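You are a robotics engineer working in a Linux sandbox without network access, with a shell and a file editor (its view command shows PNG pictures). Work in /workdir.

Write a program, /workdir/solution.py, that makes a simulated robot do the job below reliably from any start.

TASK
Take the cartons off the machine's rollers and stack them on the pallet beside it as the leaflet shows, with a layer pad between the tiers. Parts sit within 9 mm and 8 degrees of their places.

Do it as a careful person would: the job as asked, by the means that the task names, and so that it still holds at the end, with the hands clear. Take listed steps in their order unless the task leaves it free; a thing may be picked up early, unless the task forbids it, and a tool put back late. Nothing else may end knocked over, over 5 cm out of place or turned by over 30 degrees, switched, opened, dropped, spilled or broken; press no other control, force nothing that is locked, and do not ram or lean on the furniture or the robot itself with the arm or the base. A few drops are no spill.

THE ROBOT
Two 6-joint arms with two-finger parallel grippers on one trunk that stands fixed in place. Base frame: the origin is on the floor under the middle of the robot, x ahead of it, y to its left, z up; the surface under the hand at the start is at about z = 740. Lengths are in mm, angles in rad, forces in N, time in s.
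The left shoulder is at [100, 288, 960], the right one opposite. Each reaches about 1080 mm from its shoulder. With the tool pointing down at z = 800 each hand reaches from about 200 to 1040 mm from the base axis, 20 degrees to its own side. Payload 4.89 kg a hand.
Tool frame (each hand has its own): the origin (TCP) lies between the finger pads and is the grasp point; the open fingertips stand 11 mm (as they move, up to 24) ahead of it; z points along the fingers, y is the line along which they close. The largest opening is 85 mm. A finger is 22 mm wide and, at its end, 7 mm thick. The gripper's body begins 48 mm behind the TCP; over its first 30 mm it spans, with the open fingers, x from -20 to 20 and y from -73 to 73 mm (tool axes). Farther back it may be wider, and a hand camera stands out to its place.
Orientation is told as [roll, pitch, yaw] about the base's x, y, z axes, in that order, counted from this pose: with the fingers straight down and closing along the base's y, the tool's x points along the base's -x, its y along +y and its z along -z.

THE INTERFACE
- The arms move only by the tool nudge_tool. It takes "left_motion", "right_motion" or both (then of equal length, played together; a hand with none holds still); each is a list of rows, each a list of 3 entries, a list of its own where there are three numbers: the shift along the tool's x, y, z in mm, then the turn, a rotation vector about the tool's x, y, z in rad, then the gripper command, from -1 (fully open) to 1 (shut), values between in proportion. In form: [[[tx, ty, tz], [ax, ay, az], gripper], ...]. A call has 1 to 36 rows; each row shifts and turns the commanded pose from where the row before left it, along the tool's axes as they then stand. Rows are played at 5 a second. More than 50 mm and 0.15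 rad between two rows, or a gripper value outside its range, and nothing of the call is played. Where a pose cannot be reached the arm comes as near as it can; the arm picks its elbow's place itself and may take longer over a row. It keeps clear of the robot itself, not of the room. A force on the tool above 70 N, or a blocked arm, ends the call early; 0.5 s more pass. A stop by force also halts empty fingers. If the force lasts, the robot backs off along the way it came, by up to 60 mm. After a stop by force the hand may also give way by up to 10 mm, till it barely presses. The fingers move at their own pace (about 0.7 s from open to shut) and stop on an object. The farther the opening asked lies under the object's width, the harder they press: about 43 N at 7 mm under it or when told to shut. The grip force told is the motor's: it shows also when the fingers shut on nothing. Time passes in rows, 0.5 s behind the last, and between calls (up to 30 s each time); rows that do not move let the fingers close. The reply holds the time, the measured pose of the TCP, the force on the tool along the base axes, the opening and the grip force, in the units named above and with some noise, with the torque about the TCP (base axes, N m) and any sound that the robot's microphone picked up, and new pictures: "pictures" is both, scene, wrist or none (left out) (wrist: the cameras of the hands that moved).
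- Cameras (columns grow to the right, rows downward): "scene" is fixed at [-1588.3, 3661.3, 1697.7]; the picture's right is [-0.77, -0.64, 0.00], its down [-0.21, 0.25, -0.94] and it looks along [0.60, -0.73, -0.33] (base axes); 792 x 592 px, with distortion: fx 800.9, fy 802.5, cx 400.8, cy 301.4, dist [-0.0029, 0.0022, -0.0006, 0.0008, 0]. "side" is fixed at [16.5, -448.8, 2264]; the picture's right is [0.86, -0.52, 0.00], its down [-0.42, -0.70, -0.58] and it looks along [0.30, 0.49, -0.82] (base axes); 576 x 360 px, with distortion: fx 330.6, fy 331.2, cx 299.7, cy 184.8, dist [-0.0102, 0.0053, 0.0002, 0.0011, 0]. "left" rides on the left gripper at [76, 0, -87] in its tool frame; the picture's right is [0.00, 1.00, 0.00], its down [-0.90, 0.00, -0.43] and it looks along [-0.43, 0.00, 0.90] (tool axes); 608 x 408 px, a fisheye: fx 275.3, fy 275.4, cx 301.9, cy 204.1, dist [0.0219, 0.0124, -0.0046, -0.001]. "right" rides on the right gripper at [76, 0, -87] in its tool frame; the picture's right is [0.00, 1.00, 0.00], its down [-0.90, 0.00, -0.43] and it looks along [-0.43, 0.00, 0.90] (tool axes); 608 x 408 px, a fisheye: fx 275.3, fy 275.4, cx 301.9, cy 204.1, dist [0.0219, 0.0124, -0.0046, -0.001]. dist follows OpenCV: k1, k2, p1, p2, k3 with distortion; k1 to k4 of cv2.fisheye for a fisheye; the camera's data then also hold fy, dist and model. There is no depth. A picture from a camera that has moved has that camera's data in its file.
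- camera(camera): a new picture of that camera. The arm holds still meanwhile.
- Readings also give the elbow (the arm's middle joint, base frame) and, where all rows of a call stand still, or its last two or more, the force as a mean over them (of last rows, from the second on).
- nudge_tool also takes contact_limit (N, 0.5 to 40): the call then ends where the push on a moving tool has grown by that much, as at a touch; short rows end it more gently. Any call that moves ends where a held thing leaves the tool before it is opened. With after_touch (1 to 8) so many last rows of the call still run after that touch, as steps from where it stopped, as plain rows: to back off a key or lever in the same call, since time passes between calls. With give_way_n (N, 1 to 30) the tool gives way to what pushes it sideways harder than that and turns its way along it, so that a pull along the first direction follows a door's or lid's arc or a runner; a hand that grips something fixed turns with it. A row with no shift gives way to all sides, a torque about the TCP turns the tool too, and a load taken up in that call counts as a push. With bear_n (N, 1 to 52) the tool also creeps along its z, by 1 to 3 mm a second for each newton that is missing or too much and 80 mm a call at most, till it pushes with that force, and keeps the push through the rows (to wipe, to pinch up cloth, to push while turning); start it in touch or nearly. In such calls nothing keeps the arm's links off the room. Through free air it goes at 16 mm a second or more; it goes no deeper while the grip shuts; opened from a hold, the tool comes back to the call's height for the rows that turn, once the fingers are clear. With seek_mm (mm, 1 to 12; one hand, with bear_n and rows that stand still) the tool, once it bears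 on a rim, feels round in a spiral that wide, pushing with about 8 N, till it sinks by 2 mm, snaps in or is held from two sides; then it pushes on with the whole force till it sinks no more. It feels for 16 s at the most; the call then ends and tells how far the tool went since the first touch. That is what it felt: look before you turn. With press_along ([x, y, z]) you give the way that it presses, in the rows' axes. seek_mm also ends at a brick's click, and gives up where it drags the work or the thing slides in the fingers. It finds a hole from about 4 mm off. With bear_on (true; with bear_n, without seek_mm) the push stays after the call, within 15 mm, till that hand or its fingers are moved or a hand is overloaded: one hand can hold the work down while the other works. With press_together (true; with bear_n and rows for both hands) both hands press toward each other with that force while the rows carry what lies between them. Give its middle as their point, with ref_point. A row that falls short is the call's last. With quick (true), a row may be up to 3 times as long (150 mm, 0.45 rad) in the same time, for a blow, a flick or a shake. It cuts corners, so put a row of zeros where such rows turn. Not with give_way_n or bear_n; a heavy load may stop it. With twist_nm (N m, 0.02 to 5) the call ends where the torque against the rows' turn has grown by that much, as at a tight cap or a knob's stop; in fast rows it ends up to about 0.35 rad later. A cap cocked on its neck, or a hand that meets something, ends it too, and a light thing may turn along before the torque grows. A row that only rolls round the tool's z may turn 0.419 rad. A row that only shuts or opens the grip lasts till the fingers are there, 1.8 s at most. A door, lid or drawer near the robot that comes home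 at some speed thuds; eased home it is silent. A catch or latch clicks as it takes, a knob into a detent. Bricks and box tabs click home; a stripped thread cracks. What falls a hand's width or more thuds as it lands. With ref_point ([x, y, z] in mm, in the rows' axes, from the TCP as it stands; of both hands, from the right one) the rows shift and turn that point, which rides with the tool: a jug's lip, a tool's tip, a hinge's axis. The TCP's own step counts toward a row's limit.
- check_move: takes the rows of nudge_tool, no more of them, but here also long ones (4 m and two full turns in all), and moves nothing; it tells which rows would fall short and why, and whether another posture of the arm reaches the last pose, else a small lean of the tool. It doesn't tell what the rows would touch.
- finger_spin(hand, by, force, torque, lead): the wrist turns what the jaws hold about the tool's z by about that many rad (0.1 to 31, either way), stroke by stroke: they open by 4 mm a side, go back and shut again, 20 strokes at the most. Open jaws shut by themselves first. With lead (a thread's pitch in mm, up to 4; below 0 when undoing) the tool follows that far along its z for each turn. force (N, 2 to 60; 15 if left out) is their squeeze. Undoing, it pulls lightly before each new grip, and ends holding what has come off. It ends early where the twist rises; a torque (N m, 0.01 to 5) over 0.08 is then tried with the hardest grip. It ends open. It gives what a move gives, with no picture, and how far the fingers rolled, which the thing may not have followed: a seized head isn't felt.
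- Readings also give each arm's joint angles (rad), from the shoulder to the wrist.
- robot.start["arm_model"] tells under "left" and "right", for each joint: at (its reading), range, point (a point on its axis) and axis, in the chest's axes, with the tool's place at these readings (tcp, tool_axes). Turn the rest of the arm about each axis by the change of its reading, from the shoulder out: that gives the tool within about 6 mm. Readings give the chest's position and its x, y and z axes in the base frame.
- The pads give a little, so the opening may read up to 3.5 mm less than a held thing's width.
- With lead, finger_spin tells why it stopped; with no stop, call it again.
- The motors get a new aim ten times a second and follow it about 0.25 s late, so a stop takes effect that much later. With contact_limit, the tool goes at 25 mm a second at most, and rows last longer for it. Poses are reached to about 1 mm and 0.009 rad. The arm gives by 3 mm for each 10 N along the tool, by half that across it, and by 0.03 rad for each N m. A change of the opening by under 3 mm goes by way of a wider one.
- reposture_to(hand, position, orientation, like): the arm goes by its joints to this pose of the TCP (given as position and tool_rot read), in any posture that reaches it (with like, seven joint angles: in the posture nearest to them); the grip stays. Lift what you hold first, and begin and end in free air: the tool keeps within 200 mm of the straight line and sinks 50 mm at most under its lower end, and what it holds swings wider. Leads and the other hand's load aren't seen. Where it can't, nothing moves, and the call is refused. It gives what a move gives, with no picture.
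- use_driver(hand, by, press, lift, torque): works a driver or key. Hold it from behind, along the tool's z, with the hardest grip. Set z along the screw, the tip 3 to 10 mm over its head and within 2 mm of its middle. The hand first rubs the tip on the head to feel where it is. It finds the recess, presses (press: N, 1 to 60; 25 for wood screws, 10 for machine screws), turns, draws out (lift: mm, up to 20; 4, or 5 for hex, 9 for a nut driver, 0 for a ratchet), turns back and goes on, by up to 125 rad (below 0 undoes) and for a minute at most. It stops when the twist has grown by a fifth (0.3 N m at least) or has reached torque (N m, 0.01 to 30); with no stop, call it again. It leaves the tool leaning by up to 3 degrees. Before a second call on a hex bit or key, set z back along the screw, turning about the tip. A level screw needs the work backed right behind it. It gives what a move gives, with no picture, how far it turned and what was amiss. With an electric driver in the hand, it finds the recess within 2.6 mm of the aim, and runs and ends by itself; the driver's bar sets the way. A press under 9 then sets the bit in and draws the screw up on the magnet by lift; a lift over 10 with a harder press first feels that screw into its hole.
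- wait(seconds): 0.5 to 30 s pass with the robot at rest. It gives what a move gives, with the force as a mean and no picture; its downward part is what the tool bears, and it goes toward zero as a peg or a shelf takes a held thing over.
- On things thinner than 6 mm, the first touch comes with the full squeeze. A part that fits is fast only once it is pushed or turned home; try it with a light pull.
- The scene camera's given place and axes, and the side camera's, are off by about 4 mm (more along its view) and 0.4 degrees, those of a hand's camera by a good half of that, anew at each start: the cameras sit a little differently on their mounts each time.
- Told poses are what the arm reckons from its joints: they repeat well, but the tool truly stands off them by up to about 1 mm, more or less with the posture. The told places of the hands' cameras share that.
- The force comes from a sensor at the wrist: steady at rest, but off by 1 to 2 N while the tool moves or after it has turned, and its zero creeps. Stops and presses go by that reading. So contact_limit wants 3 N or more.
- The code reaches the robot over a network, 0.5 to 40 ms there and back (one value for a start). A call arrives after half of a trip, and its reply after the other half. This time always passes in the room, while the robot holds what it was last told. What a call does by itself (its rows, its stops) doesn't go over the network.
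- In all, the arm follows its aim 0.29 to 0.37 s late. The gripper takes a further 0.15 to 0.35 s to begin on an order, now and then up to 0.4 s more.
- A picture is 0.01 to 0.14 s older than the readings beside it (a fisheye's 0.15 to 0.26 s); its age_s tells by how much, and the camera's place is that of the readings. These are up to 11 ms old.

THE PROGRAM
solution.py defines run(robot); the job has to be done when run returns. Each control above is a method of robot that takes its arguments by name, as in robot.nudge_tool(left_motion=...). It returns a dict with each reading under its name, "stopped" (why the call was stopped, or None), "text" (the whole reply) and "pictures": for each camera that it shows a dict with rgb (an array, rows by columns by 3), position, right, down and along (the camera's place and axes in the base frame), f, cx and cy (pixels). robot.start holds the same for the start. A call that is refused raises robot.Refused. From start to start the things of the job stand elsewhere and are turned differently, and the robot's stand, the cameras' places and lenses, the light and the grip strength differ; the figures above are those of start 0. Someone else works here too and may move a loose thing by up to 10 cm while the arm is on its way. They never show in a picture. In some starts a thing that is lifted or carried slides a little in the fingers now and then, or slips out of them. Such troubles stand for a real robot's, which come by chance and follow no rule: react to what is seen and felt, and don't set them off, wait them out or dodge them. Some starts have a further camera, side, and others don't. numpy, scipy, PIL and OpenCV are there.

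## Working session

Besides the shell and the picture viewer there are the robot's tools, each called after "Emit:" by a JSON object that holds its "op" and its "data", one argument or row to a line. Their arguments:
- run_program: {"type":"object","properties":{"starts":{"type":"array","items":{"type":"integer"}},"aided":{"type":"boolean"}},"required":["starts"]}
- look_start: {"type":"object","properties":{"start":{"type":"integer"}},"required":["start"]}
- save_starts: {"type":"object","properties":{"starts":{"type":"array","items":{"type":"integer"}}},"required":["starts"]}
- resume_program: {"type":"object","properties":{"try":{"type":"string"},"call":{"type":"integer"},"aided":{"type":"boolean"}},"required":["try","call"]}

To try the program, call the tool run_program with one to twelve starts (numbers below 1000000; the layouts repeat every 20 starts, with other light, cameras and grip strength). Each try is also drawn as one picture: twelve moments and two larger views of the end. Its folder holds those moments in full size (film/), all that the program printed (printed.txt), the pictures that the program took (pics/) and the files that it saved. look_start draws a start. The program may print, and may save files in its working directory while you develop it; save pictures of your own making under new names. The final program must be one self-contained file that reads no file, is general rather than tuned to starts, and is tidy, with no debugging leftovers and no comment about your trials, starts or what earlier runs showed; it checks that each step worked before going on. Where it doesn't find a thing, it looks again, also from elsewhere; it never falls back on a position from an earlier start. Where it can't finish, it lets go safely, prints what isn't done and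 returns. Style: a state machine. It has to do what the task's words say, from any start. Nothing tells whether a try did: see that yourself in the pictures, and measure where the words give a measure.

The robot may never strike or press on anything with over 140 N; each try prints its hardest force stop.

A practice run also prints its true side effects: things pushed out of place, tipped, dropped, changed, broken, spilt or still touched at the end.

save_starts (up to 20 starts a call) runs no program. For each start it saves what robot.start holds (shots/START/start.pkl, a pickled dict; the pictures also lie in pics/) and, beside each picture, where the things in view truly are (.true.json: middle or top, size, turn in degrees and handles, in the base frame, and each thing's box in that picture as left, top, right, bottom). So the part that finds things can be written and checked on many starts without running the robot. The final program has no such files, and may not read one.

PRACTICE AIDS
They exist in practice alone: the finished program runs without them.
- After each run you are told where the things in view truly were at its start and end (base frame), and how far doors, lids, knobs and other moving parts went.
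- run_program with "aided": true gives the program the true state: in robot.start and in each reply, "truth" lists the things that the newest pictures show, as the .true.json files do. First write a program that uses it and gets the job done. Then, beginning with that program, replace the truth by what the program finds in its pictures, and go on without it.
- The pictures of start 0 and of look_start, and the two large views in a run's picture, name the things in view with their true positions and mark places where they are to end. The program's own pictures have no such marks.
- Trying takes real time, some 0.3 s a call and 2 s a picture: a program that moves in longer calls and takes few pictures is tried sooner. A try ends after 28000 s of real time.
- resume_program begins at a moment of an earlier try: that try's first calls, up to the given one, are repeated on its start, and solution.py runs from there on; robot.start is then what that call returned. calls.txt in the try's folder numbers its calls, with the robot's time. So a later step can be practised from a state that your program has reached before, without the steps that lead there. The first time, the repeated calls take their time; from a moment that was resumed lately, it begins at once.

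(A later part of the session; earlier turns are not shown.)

```bash
cd /workdir && wc -l src/*.py dev/*.py && ls runs
```

```text
   222 src/a_model.py
    81 src/b_hand.py
   300 src/c_vision.py
   251 src/d_world.py
   127 src/e_arm.py
   213 src/f_plan.py
   416 src/g_job.py
   154 dev/aided.py
    25 dev/base.py
    23 dev/bench_follow.py
    16 dev/bench_hold.py
    24 dev/bench_search.py
    10 dev/bench_survey.py
     4 dev/build.py
    25 dev/cam.py
    16 dev/data.py
     6 dev/ed.py
    12 dev/events.py
     6 dev/leaf.py
     7 dev/leafsheet.py
    32 dev/lib.py
    25 dev/sim_plan.py
     1 dev/withleaf.py
    84 dev/wrap.py
  2080 total
002_start13
003_start13
004_start18
004_start5
005_start4
006_start13
006_start19
006_start4
006_start9
007_start4
008_start0
008_start13
008_start14
008_start19
008_start3
008_start9
009_start5
010_start19
011_start100
011_start104
011_start105
011_start109
012_start0
012_start1
012_start2
012_start3
012_start4
012_start6
012_start7
012_start8
012_start9
```

```bash
cd /workdir && cat src/a_model.py src/b_hand.py
```

```text
"""Stack the cartons from the rollers on the pallet: three pinwheel tiers with a layer pad between.

Lengths are in mm, angles in rad. A pose is a 4 x 4 matrix; most helpers also take stacks of them.
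The hand cameras find and follow every part by fitting a model of its edges to the pictures.
"""
import collections
import enum
import itertools

import cv2
import numpy as np
from scipy.spatial.transform import Rotation

RNG = np.random.default_rng(0)

# ---------------------------------------------------------------- geometry


def pose(position=(0, 0, 0), turn=(0, 0, 0)):
    """Pose from a position and a rotation vector."""
    position, turn = np.broadcast_arrays(np.asarray(position, float), np.asarray(turn, float))
    result = np.zeros(position.shape[:-1] + (4, 4))
    rotation = Rotation.from_rotvec(turn.reshape(-1, 3).copy()).as_matrix()
    result[..., :3, :3] = rotation.reshape(turn.shape + (3,))
    result[..., :3, 3] = position
    result[..., 3, 3] = 1
    return result


def level(x, y, z, yaw=0.0):
    """Pose that is turned about the vertical only."""
    x, y, z, yaw = np.broadcast_arrays(x, y, z, yaw)
    return pose(np.stack([x, y, z], -1), np.stack([0 * yaw, 0 * yaw, yaw], -1))


def shifted(frame, shift):
    return pose(shift) @ frame


def turned(frame, turn):
    """The frame turned about its own origin by a rotation vector in base axes."""
    result = pose(turn=turn) @ frame
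    result[..., :3, 3] = frame[..., :3, 3]
    return result


def inverse(frame):
    return np.linalg.inv(frame)


def apply(frame, points):
    return points @ np.swapaxes(frame[..., :3, :3], -1, -2) + frame[..., None, :3, 3]


def place(frame):
    return frame[..., :3, 3]


def distance(a, b):
    return np.linalg.norm(place(a) - place(b), axis=-1)


def turn_between(a, b):
    """Rotation vector, in a's axes, that leads from a to b."""
    return Rotation.from_matrix(a[:3, :3].T @ b[:3, :3]).as_rotvec()


def yaw_of(frame):
    return np.arctan2(-frame[..., 0, 1], frame[..., 1, 1])


def tilt_of(frame):
    return np.arccos(np.clip(frame[..., 2, 2], -1, 1))


def wrap(angle, period=2 * np.pi):
    return (angle + period / 2) % period - period / 2


def between(a, b, step, angle):
    """Evenly spaced poses that lead from a to b; b is the last of them."""
    turn = turn_between(a, b)
    count = max(1, int(np.ceil(max(distance(a, b) / step, np.linalg.norm(turn) / angle))))
    share = np.arange(1, count + 1)[:, None] / count
    result = a @ pose(turn=share * turn)
    result[:, :3, 3] = place(a) + share * (place(b) - place(a))
    return result


def grid(*axes):
    return np.stack(np.meshgrid(*axes, indexing='ij'), -1).reshape(-1, len(axes)).astype(float)


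class Box:
    """A solid block, given by two opposite corners in a frame."""

    def __init__(self, low, high, frame=np.eye(4)):
        low, high = np.asarray(low, float), np.asarray(high, float)
        self.half = np.abs(high - low) / 2
        self.frame = frame @ pose((low + high) / 2)
        self.key = self.frame.tobytes() + self.half.tobytes()

    def moved(self, frame):
        return Box(-self.half, self.half, frame @ self.frame)

    def gap(self, points):
        """Distance of each point from the block, below zero inside it."""
        excess = np.abs((points - place(self.frame)) @ self.frame[:3, :3]) - self.half
        return np.linalg.norm(np.maximum(excess, 0), axis=-1) + np.minimum(excess.max(-1), 0)

    def hit(self, origins, directions):
        """Length of each ray up to the block, infinite where it misses."""
        origins = ((origins - place(self.frame)) @ self.frame[:3, :3]).astype(np.float32)
        directions = directions @ self.frame[:3, :3].astype(np.float32) + np.float32(1e-9)
        enter, leave = -np.inf, np.inf
        for k, half in enumerate(self.half.tolist()):
            a = (-half - origins[..., k]) / directions[..., k]
            b = (half - origins[..., k]) / directions[..., k]
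            enter, leave = np.maximum(enter, np.minimum(a, b)), np.minimum(leave, np.maximum(a, b))
        return np.where((enter <= leave) & (enter > 0), enter, np.inf)

    def skin(self, spacing):
        """Points all over the block's surface."""
        points = grid(*(np.linspace(-1, 1, 1 + int(np.ceil(2 * h / spacing))) for h in self.half))
        return apply(self.frame, points[np.abs(points).max(1) == 1] * self.half)


# ---------------------------------------------------------------- the parts and the station

# Kinds of line: a border between two colours, a thin dark line, and a dark line that stops half way.
EDGE, SEAM, SEAM_END = range(3)


class Shape:
    """A kind of part: its solid blocks, and the lines and plain spots that a camera sees on it.

    The origin is the middle of the main block, x runs along it and z is up.
    """

    def __init__(self, name, size, symmetry):
        self.name, self.half, self.symmetry = name, np.array(size) / 2, symmetry
        self.blocks = [Box(-self.half, self.half)]
        self.lines, self.spots = [], []
        self.tint = np.eye(3, dtype=np.float32)     # the colour differences that its edges are told by
        self.softness = 1.0                         # how wide such edges come out in a picture

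    def add_line(self, start, end, normals, weight=1.0, kind=EDGE, piece=28):
        """A line on the faces with these normals."""
        start, end = np.array(start, float), np.array(end, float)
        count = int(np.ceil(np.linalg.norm(end - start) / piece))
        for k in range(count):
            share = (k + np.linspace(0.14, 0.86, 4))[:, None] / count
            self.lines.append((start + share * (end - start), (normals * 2)[:2], weight, kind))

    def add_spots(self, points, normal, printed=False):
        self.spots += [(point, normal, printed) for point in points]

    def finish(self):
        self.line_points, self.line_normals, self.weight, self.kind = map(np.array, zip(*self.lines))
        self.spot_points, self.spot_normals, self.printed = map(np.array, zip(*self.spots))
        self.hull = np.concatenate([block.skin(19) for block in self.blocks])
        return self

    def samples(self):
        """The points along the lines, and the normals of the two faces at each."""
        return self.line_points.reshape(-1, 3), np.repeat(self.line_normals, 4, 0).swapaxes(0, 1)


UP = np.array([0.0, 0.0, 1.0])
TAPE, ROUNDING = 8.75, 0.45     # half the tape's width; how far within a carton's block its edges show
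KNOB_RADIUS, KNOB_HEIGHT = 10.0, 19.0


def carton_shape(name, height, tape_weight):
    shape = Shape(name, (110, 50, height), np.pi)
    half, unit = shape.half, np.eye(3)
    for i, j, k in ((0, 1, 2), (1, 2, 0), (2, 0, 1)):
        for a, b in grid((-1, 1), (-1, 1)):
            middle = (half - ROUNDING) * (a * unit[j] + b * unit[k])
            shape.add_line(middle - half * unit[i], middle + half * unit[i], [a * unit[j], b * unit[k]])
    x, y, z = half
    shape.add_line((-x, 0, z), (x, 0, z), [UP], 2.0, SEAM)
    shape.add_spots(grid((-44, -15, 15, 44), (-17, 17), (z,)), UP)
    shape.add_spots(grid((-44, -15, 15, 44), (-17, 17), (-z,)), -UP)
    for side in (-1, 1):
        shape.add_line((-x, side * TAPE, z), (x, side * TAPE, z), [UP], tape_weight)
        shape.add_line((side * (x - 6.5), 0, z), (side * (x + 5.5), 0, z), [UP], 3.0, SEAM_END)
        shape.add_line((side * x, -TAPE, z - 15), (side * x, TAPE, z - 15), [side * unit[0]], tape_weight)
        shape.add_spots(grid((side * x,), (-14, 14), (-11, 4)), side * unit[0])
        shape.add_spots(grid(side * np.array((24, 44)), (side * y,), (-10, 10)), side * unit[1])
        shape.add_spots(grid(side * np.array((-8, -30)), (side * y,), (-6, 6)), side * unit[1], True)
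    return shape.finish()


def pad_shape():
    shape = Shape('pad', (170, 170, 3), np.pi / 2)
    z = shape.half[2]
    shape.tint, shape.softness = np.array([(-0.5, 0.03), (0, 0.03), (0.5, 0.03)], np.float32), 2.0
    shape.blocks.append(Box((-KNOB_RADIUS, -KNOB_RADIUS, z), (KNOB_RADIUS, KNOB_RADIUS, z + KNOB_HEIGHT)))
    for k in range(4):
        start, end = apply(level(0, 0, z, k * np.pi / 2), np.array([(85, -75, 0), (85, 75, 0)]))
        shape.add_line(start, end, [UP], piece=30)
    shape.add_spots([p for p in grid((-70, 0, 70), (-70, 0, 70), (z,)) if p[:2].any()], UP)
    shape.add_spots(grid((-35, 35), (-35, 35), (z,)), UP)
    return shape.finish()


def pallet_shape():
    shape = Shape('pallet', (200, 200, 38), np.pi)
    z, boards = shape.half[2], 41.25 * np.arange(-2, 3)
    for x in boards:
        for side in (-1, 1):
            shape.add_line((x + side * 17.5, -100, z), (x + side * 17.5, 100, z), [UP], piece=40)
            shape.add_line((x - 17.5, side * 100, z), (x + 17.5, side * 100, z), [UP], 2.0, piece=40)
    shape.add_spots(grid(boards, (-92, -40, 40, 92), (z,)), UP)
    return shape.finish()


BROWN, WHITE = carton_shape('brown carton', 48, 0.4), carton_shape('white carton', 40, 0.8)
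PAD, PALLET = pad_shape(), pallet_shape()
TABLE_Z, PALLET_Z, ROLLERS_Z = 740.0, 778.0, 792.0

# ---------------------------------------------------------------- the robot's build

FINGERS_DOWN = pose(turn=(0, np.pi, 0))
OPEN = 85.0


def tip_length(opening):
    """How far the fingertips stand ahead of the TCP."""
    return np.sqrt(57.5 ** 2 - (37 - (OPEN - opening) / 2) ** 2) - 33


def gripper_blocks(opening):
    """The fingers, their links and the palm, in the tool frame."""
    y, tip = opening / 2, tip_length(opening)
    blocks = [Box((-30, -40, -95), (30, 40, -63))]
    for s in (-1, 1):
        blocks += [Box((-11, s * y, tip - 6), (11, s * (y + 7), tip)),
                   Box((-11, s * y, tip - 38), (11, s * (y + 12), tip - 6)),
                   Box((-13, s * (y + 3), tip - 55), (13, s * (y + 30), tip - 42))]
        for width, (y0, z0), (y1, z1) in ((19, (13, -77), (y + 7, tip - 44)),
                                          (13, (63, -84), (y + 25, tip - 50))):
            frame = pose((0, s * y0, z0), (-s * np.arctan2(y1 - y0, z1 - z0), 0, 0))
            blocks.append(Box((-width, -7, -5), (width, 7, np.hypot(y1 - y0, z1 - z0) + 5), frame))
    return blocks


def hand_points(opening):
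    """Points all over the hand, with its camera and the wrist, in the tool frame."""
    behind = [Box((-20, -opening / 2 - 31, -78), (20, opening / 2 + 31, -48)),
              Box((-56, -20, -123), (-35, 20, -85)), Box((40, -20, -122), (104, 20, -80))]
    angle, z = grid(np.linspace(0, 2 * np.pi, 12, endpoint=False), np.arange(-240, -80, 22)).T
    return np.concatenate([block.skin(8 if block.half[0] < 12 else 16)
                           for block in gripper_blocks(opening) + behind]
                          + [np.stack([42 * np.cos(angle), 42 * np.sin(angle), z], -1)])


def stance(tool):
    """A tool pose as x, y, z, two leans and the yaw. Paths that are straight in these never wind up the wrist."""
    upright = tool @ FINGERS_DOWN
    quaternion = Rotation.from_matrix(upright[:3, :3]).as_quat()
    yaw = wrap(2 * np.arctan2(quaternion[2], quaternion[3]))
    return np.r_[place(tool), turn_between(level(0, 0, 0, yaw), upright)[:2], yaw]


def tool_pose(stances):
    x, y, z, roll, pitch, yaw = np.moveaxis(np.asarray(stances, float), -1, 0)
    return level(x, y, z, yaw) @ pose(turn=np.stack([roll, pitch, 0 * yaw], -1)) @ FINGERS_DOWN


def lean_of(tools):
    return np.pi - tilt_of(tools)


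def posture(side, tools):
    """Whether the arm (side 1: left, -1: right) reaches these tool poses, and where its wrist joints then are."""
    base = np.array([60.0, 420.0 * side, 960.0])
    wrist = place(tools) - 242 * tools[..., :3, 2] - base
    radius = np.maximum(np.hypot(wrist[..., 0], wrist[..., 1]), 135)
    heading = np.arctan2(wrist[..., 1], wrist[..., 0]) + side * np.arcsin(134 / radius)
    normal = np.stack([-np.sin(heading), np.cos(heading), 0 * heading], -1)
    link = np.cross(tools[..., :3, 2], normal)
    link /= np.maximum(np.linalg.norm(link, axis=-1, keepdims=True), 1e-6)
    forearm = wrist - 100 * link + 134 * side * normal
    span = np.linalg.norm(forearm, axis=-1)
    unwound = ((link * tools[..., :3, 0]).sum(-1) < np.cos(0.3)) & (np.abs(yaw_of(tools)) < 2.7)
    off_trunk = np.linalg.norm((wrist + base)[..., :2], axis=-1) > 260
    joints = np.stack([wrist, wrist - 100 * link, forearm], -2) + base
    return (span > 150) & (span < 803) & unwound & off_trunk, joints


def approach_of(tools):
    """The steepest way down along which the open fingers slide past what lies between them."""
    closing = tools[..., :3, 1]
    way = closing * closing[..., 2:] - UP
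    return way / np.linalg.norm(way, axis=-1, keepdims=True)


def backed_off(tool, length):
    return shifted(tool, -np.multiply.outer(length, approach_of(tool)))
```

```bash
cd /workdir && cat src/c_vision.py
```

```text
# ---------------------------------------------------------------- seeing

FAR = 5000.0


class View:
    """One picture of a hand camera, with the place that it was taken from."""

    def __init__(self, picture, tool, opening, mount, wood):
        self.told = pose(picture['position'])
        self.told[:3, :3] = np.transpose([picture['right'], picture['down'], picture['along']])
        self.frame, self.tool, self.wood = self.told @ mount, tool, wood
        self.focal = np.array([picture['f'], picture['fy']], np.float32)
        self.centre = np.array([picture['cx'], picture['cy']], np.float32)
        self.lens = [float(k) for k in picture['dist'][:4]]
        self.rgb = np.asarray(picture['rgb'], np.float32)
        self.cache = {}

        # The way that every second pixel looks, and how far it sees before it meets the gripper.
        rows, columns = self.rgb.shape[:2]
        flat = (np.stack(np.meshgrid(np.arange(0, columns, 2), np.arange(0, rows, 2)), -1) + 0.5
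                - self.centre) / self.focal
        radius = np.maximum(np.linalg.norm(flat, axis=-1), 1e-6)
        angle = radius / self.stretch(radius / self.stretch(radius))
        rays = np.dstack([flat * (np.sin(angle) / radius)[..., None], np.cos(angle)])
        self.rays = (rays @ self.frame[:3, :3].T).astype(np.float32)
        gripper = self.depth([block.moved(tool) for block in gripper_blocks(opening)])
        gripper = np.where(radius < 1.12, np.minimum(gripper, FAR), 0).astype(np.float32)
        self.sight = cv2.erode(gripper, np.ones((5, 5)), borderValue=0)
        self.clear = self.sight == FAR
        self.cache.clear()

    def stretch(self, angle):
        square, k = angle * angle, self.lens
        return 1 + square * (k[0] + square * (k[1] + square * (k[2] + square * k[3])))

    def pixels(self, points):
        """Pixels of points that are given in the camera's frame."""
        radius = np.maximum(np.hypot(points[..., 0], points[..., 1]), 1e-6)
        angle = np.minimum(np.arctan2(radius, points[..., 2]), 1.4)
        return points[..., :2] * (angle * self.stretch(angle) / radius)[..., None] * self.focal + self.centre

    def cached(self, key, make):
        if key not in self.cache:
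            self.cache[key] = make()
        return self.cache[key]

    def depth(self, blocks):
        """Distance to the nearest of these blocks for every second pixel."""
        result = np.full(self.rays.shape[:2], np.inf, np.float32)
        for block in blocks:
            np.minimum(result, self.cached(block.key, lambda: block.hit(place(self.frame), self.rays)), result)
        return result

    def blurred(self, sigma):
        """The logarithm of the colours, so that contrasts don't depend on the exposure."""
        return self.cached(sigma, lambda: cv2.GaussianBlur(np.log(self.rgb + 30), (0, 0), sigma))

    def texture(self):
        """Near 0 on plain surfaces, near 1 on print, rollers and edges."""
        def make():
            detail = np.abs(self.blurred(0.8) - self.blurred(2.2)).max(-1)
            return np.clip((cv2.GaussianBlur(detail, (0, 0), 1.5) - 0.008) / 0.03, 0, 1)
        return self.cached('texture', make)

    def likeness(self, shape):
        """From -1 to 1: how well each pixel's colour suits this kind of part."""
        def blue():
            red, green, blue = np.moveaxis(self.blurred(2.2), -1, 0)
            return np.clip((blue - (red + green) / 2 - 0.2) / 0.12, -1, 1)

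        def bright():
            grey = self.blurred(0.8).mean(-1)
            grey = cv2.morphologyEx(grey, cv2.MORPH_CLOSE, np.ones((3, 3)))
            grey = cv2.morphologyEx(grey, cv2.MORPH_OPEN, np.ones((7, 7)))
            light = np.percentile(grey[::2, ::2][self.clear], 96)
            return np.clip((cv2.GaussianBlur(grey, (0, 0), 2) - light + 0.5) / 0.25, -1, 1)
        return self.cached('blue', blue) if shape is PAD else self.cached('bright', bright)


def sample(image, pixels, method=cv2.INTER_LINEAR):
    """The image's values at any array of pixels."""
    flat = np.asarray(pixels, np.float32).reshape(-1, 2)
    padded = np.zeros((len(flat) // 1024 + 1, 1024, 2), np.float32)
    padded.reshape(-1, 2)[:len(flat)] = flat
    values = cv2.remap(image, padded, None, method)
    return values.reshape((-1,) + image.shape[2:])[:len(flat)].reshape(pixels.shape[:-1] + image.shape[2:])


class Evidence:
    """What one view says about poses of a shape, where the given blocks are known to stand."""

    def __init__(self, view, shape, blocks=(), bright_blocks=()):
        self.view, self.shape = view, shape
        depth = np.minimum(view.depth(blocks), FAR)
        self.sight = np.minimum(cv2.erode(depth, np.ones((3, 3))) + 8, view.sight + 2)
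        self.explained = (view.depth(bright_blocks) <= depth).astype(np.uint8)

    def ignore(self, shape, frame):
        """Leave out the pixels on the lines of a known thing, so that they aren't taken for another's."""
        pixels, seen, _ = self.project(self.local(frame[None]), *shape.samples())
        for line, visible in zip(pixels.reshape(-1, 4, 2), seen.reshape(-1, 4)):
            if visible.any():
                margin = 0.2 * (line[-1] - line[0])
                ends = np.rint(4 * (np.array([line[0] - margin, line[-1] + margin]) - 0.5)).astype(int)
                cv2.line(self.sight, ends[0].tolist(), ends[1].tolist(), 0, 2, shift=3)

    def project(self, local, points, normals):
        """Pixels of points of the shape, and whether they face the camera with nothing before them."""
        seen = apply(local.astype(np.float32), points.astype(np.float32))
        length = np.sqrt(np.einsum('...k,...k', seen, seen))
        pixels = self.view.pixels(seen)
        eye = -np.einsum('nij,ni->nj', local[:, :3, :3], place(local))
        facing = np.max([eye @ n.T - (points * n).sum(-1) for n in normals], 0) > 0.12 * length
        return pixels, facing & (length < sample(self.sight, pixels / 2 - 0.25, cv2.INTER_NEAREST)), length

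    def lines(self, local, blur):
        """How clearly each line shows (0 to 1), and its weight (0 where it is hidden)."""
        shape = self.shape
        pixels, seen, length = self.project(local, *shape.samples())
        seen = seen.reshape(len(local), -1, 4)
        used = seen.sum(-1) > np.where(shape.kind == SEAM_END, 3, 1)
        pixels, seen = pixels.reshape(seen.shape + (2,))[used], seen[used].astype(np.float32)
        along = pixels[:, -1] - pixels[:, 0]
        span = np.hypot(along[:, 0], along[:, 1]) + 1e-6
        across = np.stack([-along[:, 1], along[:, 0]], -1) / span[:, None]
        wanted = shape.softness * max(blur * self.view.focal[0] / length.mean(), 1.1)
        step = min((1.1, 1.6, 2.4, 3.6, 5.4), key=lambda s: abs(np.log(s / wanted)))
        kind = np.broadcast_to(shape.kind, used.shape)[used]
        dark = kind != EDGE
        offsets = np.where(dark[:, None], (-2, 0, 2, 4), (-3, -1, 1, 3)).astype(np.float32) * step
        spots = pixels.swapaxes(0, 1)[:, None] + offsets.T[..., None] * across
        colours = sample(self.view.blurred(round(0.6 * step, 1)), spots)
        shares = seen / seen.sum(1, keepdims=True)
        shares[kind == SEAM_END] = (0.5, 0.5, -0.5, -0.5)
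        profile = (colours * shares.T[:, None, :, None]).sum(0)
        rise = np.diff(profile, axis=0) @ shape.tint
        size = np.sqrt(np.einsum('...k,...k', rise, rise))
        edge = size[1] / (size.sum(0) + 0.04)
        down, up = -rise[0].sum(-1), rise[1].sum(-1)
        ridge = np.maximum(np.minimum(down, up), 0) / (np.maximum(np.abs(down), np.abs(up)) + 0.12 / step)
        clarity, weight = np.zeros((2,) + used.shape)
        clarity[used] = np.where(dark, ridge, edge)
        weight[used] = np.minimum(span / 12, 1) * seen.mean(1)
        return clarity, weight * shape.weight

    def spots(self, local):
        """Sums over the visible spots: how well their colour suits, and how well their texture does."""
        shape = self.shape
        pixels, seen, _ = self.project(local, shape.spot_points, [shape.spot_normals])
        likeness = self.view.likeness(shape)
        colour = sample(likeness, pixels)
        known = sample(self.explained, pixels / 2, cv2.INTER_NEAREST) > 0
        colour = np.where(known, np.minimum(colour, 0), colour)
        lit = (self.view.frame[2, :3] @ local[:, :3, :3]) @ shape.spot_normals.T > 0.4
        colour = np.where(lit, colour, 0.3 * colour + 0.1)
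        texture = sample(self.view.texture(), pixels)
        texture = np.where(shape.printed, texture - 0.6, 0.15 - texture)
        return (seen * colour).sum(1), (seen * texture).sum(1)

    def warmth(self, frame):
        """Red less blue at the plain spots that are in sight, compared with the pallet's wood."""
        shape = self.shape
        pixels, seen, _ = self.project(self.local(frame[None]), shape.spot_points, [shape.spot_normals])
        red, _, blue = sample(self.view.blurred(1.0), pixels[0][seen[0] & ~shape.printed]).T
        return red - blue - self.view.wood

    def local(self, poses):
        return inverse(self.view.frame) @ poses

    def score(self, poses, blur):
        local = self.local(poses)
        clarity, weight = self.lines(local, blur)
        colour, texture = self.spots(local)
        return ((clarity - 0.25) * weight).sum(1) + 0.1 * colour + 0.25 * texture


def optimise(score, starts, spread, blurs, tries=80):
    """Climb from each row of parameters in starts to a peak of score(parameters, blur).

    It is the cross-entropy method: one round for each blur, each drawn round the best of the last.
    """
    means = np.array(starts, float)
    count, size = means.shape
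    covariance = np.tile(np.eye(size), (count, 1, 1))
    ranks = np.log(tries // 6 + 1) - np.log(np.arange(1, tries // 6 + 1))
    ranks /= ranks.sum()
    for blur in blurs:
        steps = RNG.standard_normal((count, tries, size)) @ np.linalg.cholesky(covariance).swapaxes(1, 2)
        steps[:, 0] = 0
        scores = score((means[:, None] + steps * spread).reshape(-1, size), blur).reshape(count, tries)
        best = np.take_along_axis(steps, np.argsort(-scores, 1)[:, :len(ranks), None], 1)
        means += ranks @ best * spread
        covariance = 0.25 * covariance + 0.6 * np.einsum('k,nki,nkj->nij', ranks, best, best)
    return means, score(means, blurs[-1])


def distinct(poses, scores, count, symmetry, apart):
    """Indices of the best poses, no two of them nearly the same."""
    chosen, left = [], np.argsort(-scores)
    while len(left) and len(chosen) < count:
        chosen.append(left[0])
        left = left[mismatch(poses[left], poses[left[0]], symmetry, 60) > apart]
    return np.array(chosen, int)


def mismatch(poses, other, symmetry, lever):
    """The distance between poses of a part, with their turn counted at that lever."""
    twins = other @ level(0, 0, 0, np.arange(0, 2 * np.pi - 0.1, symmetry))
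    trace = np.einsum('...ij,tij->...t', poses[..., :3, :3], twins[:, :3, :3]).max(-1)
    return np.hypot(distance(poses, other), lever * np.arccos(np.clip((trace - 1) / 2, -1, 1)))


class Fit:
    """Fits a shape to some views. The penalty, a function of poses, speaks for what is possible."""

    ROUGH, FINE, FINEST = (3.5, 3.5, 2.5, 2.0), (2.0, 1.5, 1.2, 1.0, 0.8), (0.8, 0.8, 0.6, 0.6)

    def __init__(self, shape, evidence, penalty=None):
        self.shape, self.evidence, self.penalty = shape, evidence, penalty or (lambda poses: 0.0)

    def score(self, poses, blur):
        return np.concatenate([sum(e.score(some, blur) for e in self.evidence) - self.penalty(some)
                               for some in np.array_split(poses, len(poses) // 1500 + 1)])

    def colour(self, poses):
        return np.concatenate([sum(sum(e.spots(e.local(some))) for e in self.evidence)
                               for some in np.array_split(poses, len(poses) // 4000 + 1)])

    def clarity(self, frame):
        """How clearly the lines show on average at this pose, and how much of them is in sight."""
        lines = [e.lines(e.local(frame[None]), 1.0) for e in self.evidence]
        weight = sum(w.sum() for _, w in lines)
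        return sum((c * w).sum() for c, w in lines) / max(weight, 1e-6), weight

    def warmth(self, frame):
        values = np.concatenate([e.warmth(frame) for e in self.evidence])
        return np.median(values) if len(values) else 0.0

    def climb(self, poses, spread, axes, blurs, tries):
        def varied(steps):
            base = np.repeat(poses, len(steps) // len(poses), 0)
            return turned(shifted(base, steps[:, :3] @ axes.T), steps[:, 3:] @ axes.T)
        steps, scores = optimise(lambda steps, blur: self.score(varied(steps), blur),
                                 np.zeros((len(poses), 6)), spread, blurs, tries)
        return varied(steps), scores

    def best(self, guesses, free, rough=8, fine=2, apart=9.0, axes=np.eye(3)):
        """The best poses near the guesses, best first, and their scores.

        free tells which of the three shifts and three turns, in these axes, may vary.
        """
        symmetry = self.shape.symmetry
        spread = np.array(free) * (3, 3, 3, 0.06, 0.06, 0.05)
        tries = 16 * np.count_nonzero(free)
        if len(guesses) > 150 * rough:
            guesses = guesses[np.argsort(-self.colour(guesses))[:150 * rough]]
        poses = guesses[distinct(guesses, self.score(guesses, 3.5), rough, symmetry, apart)]
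        poses, scores = self.climb(poses, spread, axes, self.ROUGH, tries)
        poses = poses[distinct(poses, scores, fine, symmetry, 0.6 * apart)]
        poses, _ = self.climb(poses, 0.4 * spread, axes, self.FINE, tries)
        # Most lines run along a part and say nothing about that way, so it is searched step by step.
        slid = poses[:, None] @ level(np.arange(-16, 17), 0, 0)
        steps = self.score(slid.reshape(-1, 4, 4), 0.8).reshape(len(poses), -1).argmax(1)
        poses, scores = self.climb(slid[np.arange(len(poses)), steps], 0.15 * spread, axes, self.FINEST, tries)
        order = np.argsort(-scores)
        return poses[order], scores[order]


FLAT, ANY = (1, 1, 0, 0, 0, 1), (1, 1, 1, 1, 1, 1)


def find_pallet(views):
    """The pallet's pose on the table before the robot, or None."""
    fit = Fit(PALLET, [Evidence(view, PALLET) for view in views])
    x, y, yaw = grid(np.arange(400, 900, 7), np.arange(-350, 300, 7), np.arange(-0.3, 0.31, 0.05)).T
    best = fit.best(level(x, y, PALLET_Z - PALLET.half[2], yaw), FLAT, 20, 4)[0][0]
    clarity, weight = fit.clarity(best)
    return best if clarity > 0.3 and weight > 30 else None


def calibrate(views, pallet):
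    """How a hand camera sits off its told place, and the pallet's pose, from views of the pallet."""
    evidence = [Evidence(view, PALLET) for view in views]
    spread = np.array([2.5, 2.5, 3.5, 0.004, 0.004, 0.004, 3, 3, 0.006])

    def unpack(v):
        return pose(v[:, :3], v[:, 3:6]), pallet @ level(v[:, 6], v[:, 7], 0, v[:, 8])

    def score(values, blur):
        mounts, pallets = unpack(values)
        lines = [e.lines(inverse(e.view.told @ mounts) @ pallets, blur) for e in evidence]
        seen = sum((c * w).sum(1) / np.maximum(w.sum(1), 1) for c, w in lines)
        return 100 * seen - 0.1 * ((values[:, :6] / spread[:6]) ** 2).sum(1)

    blurs = np.repeat((3.0, 2.0, 1.2, 0.8), (3, 3, 4, 10))
    values, _ = optimise(score, np.zeros((1, 9)), spread, blurs, 300)
    return [frames[0] for frames in unpack(values)]
```

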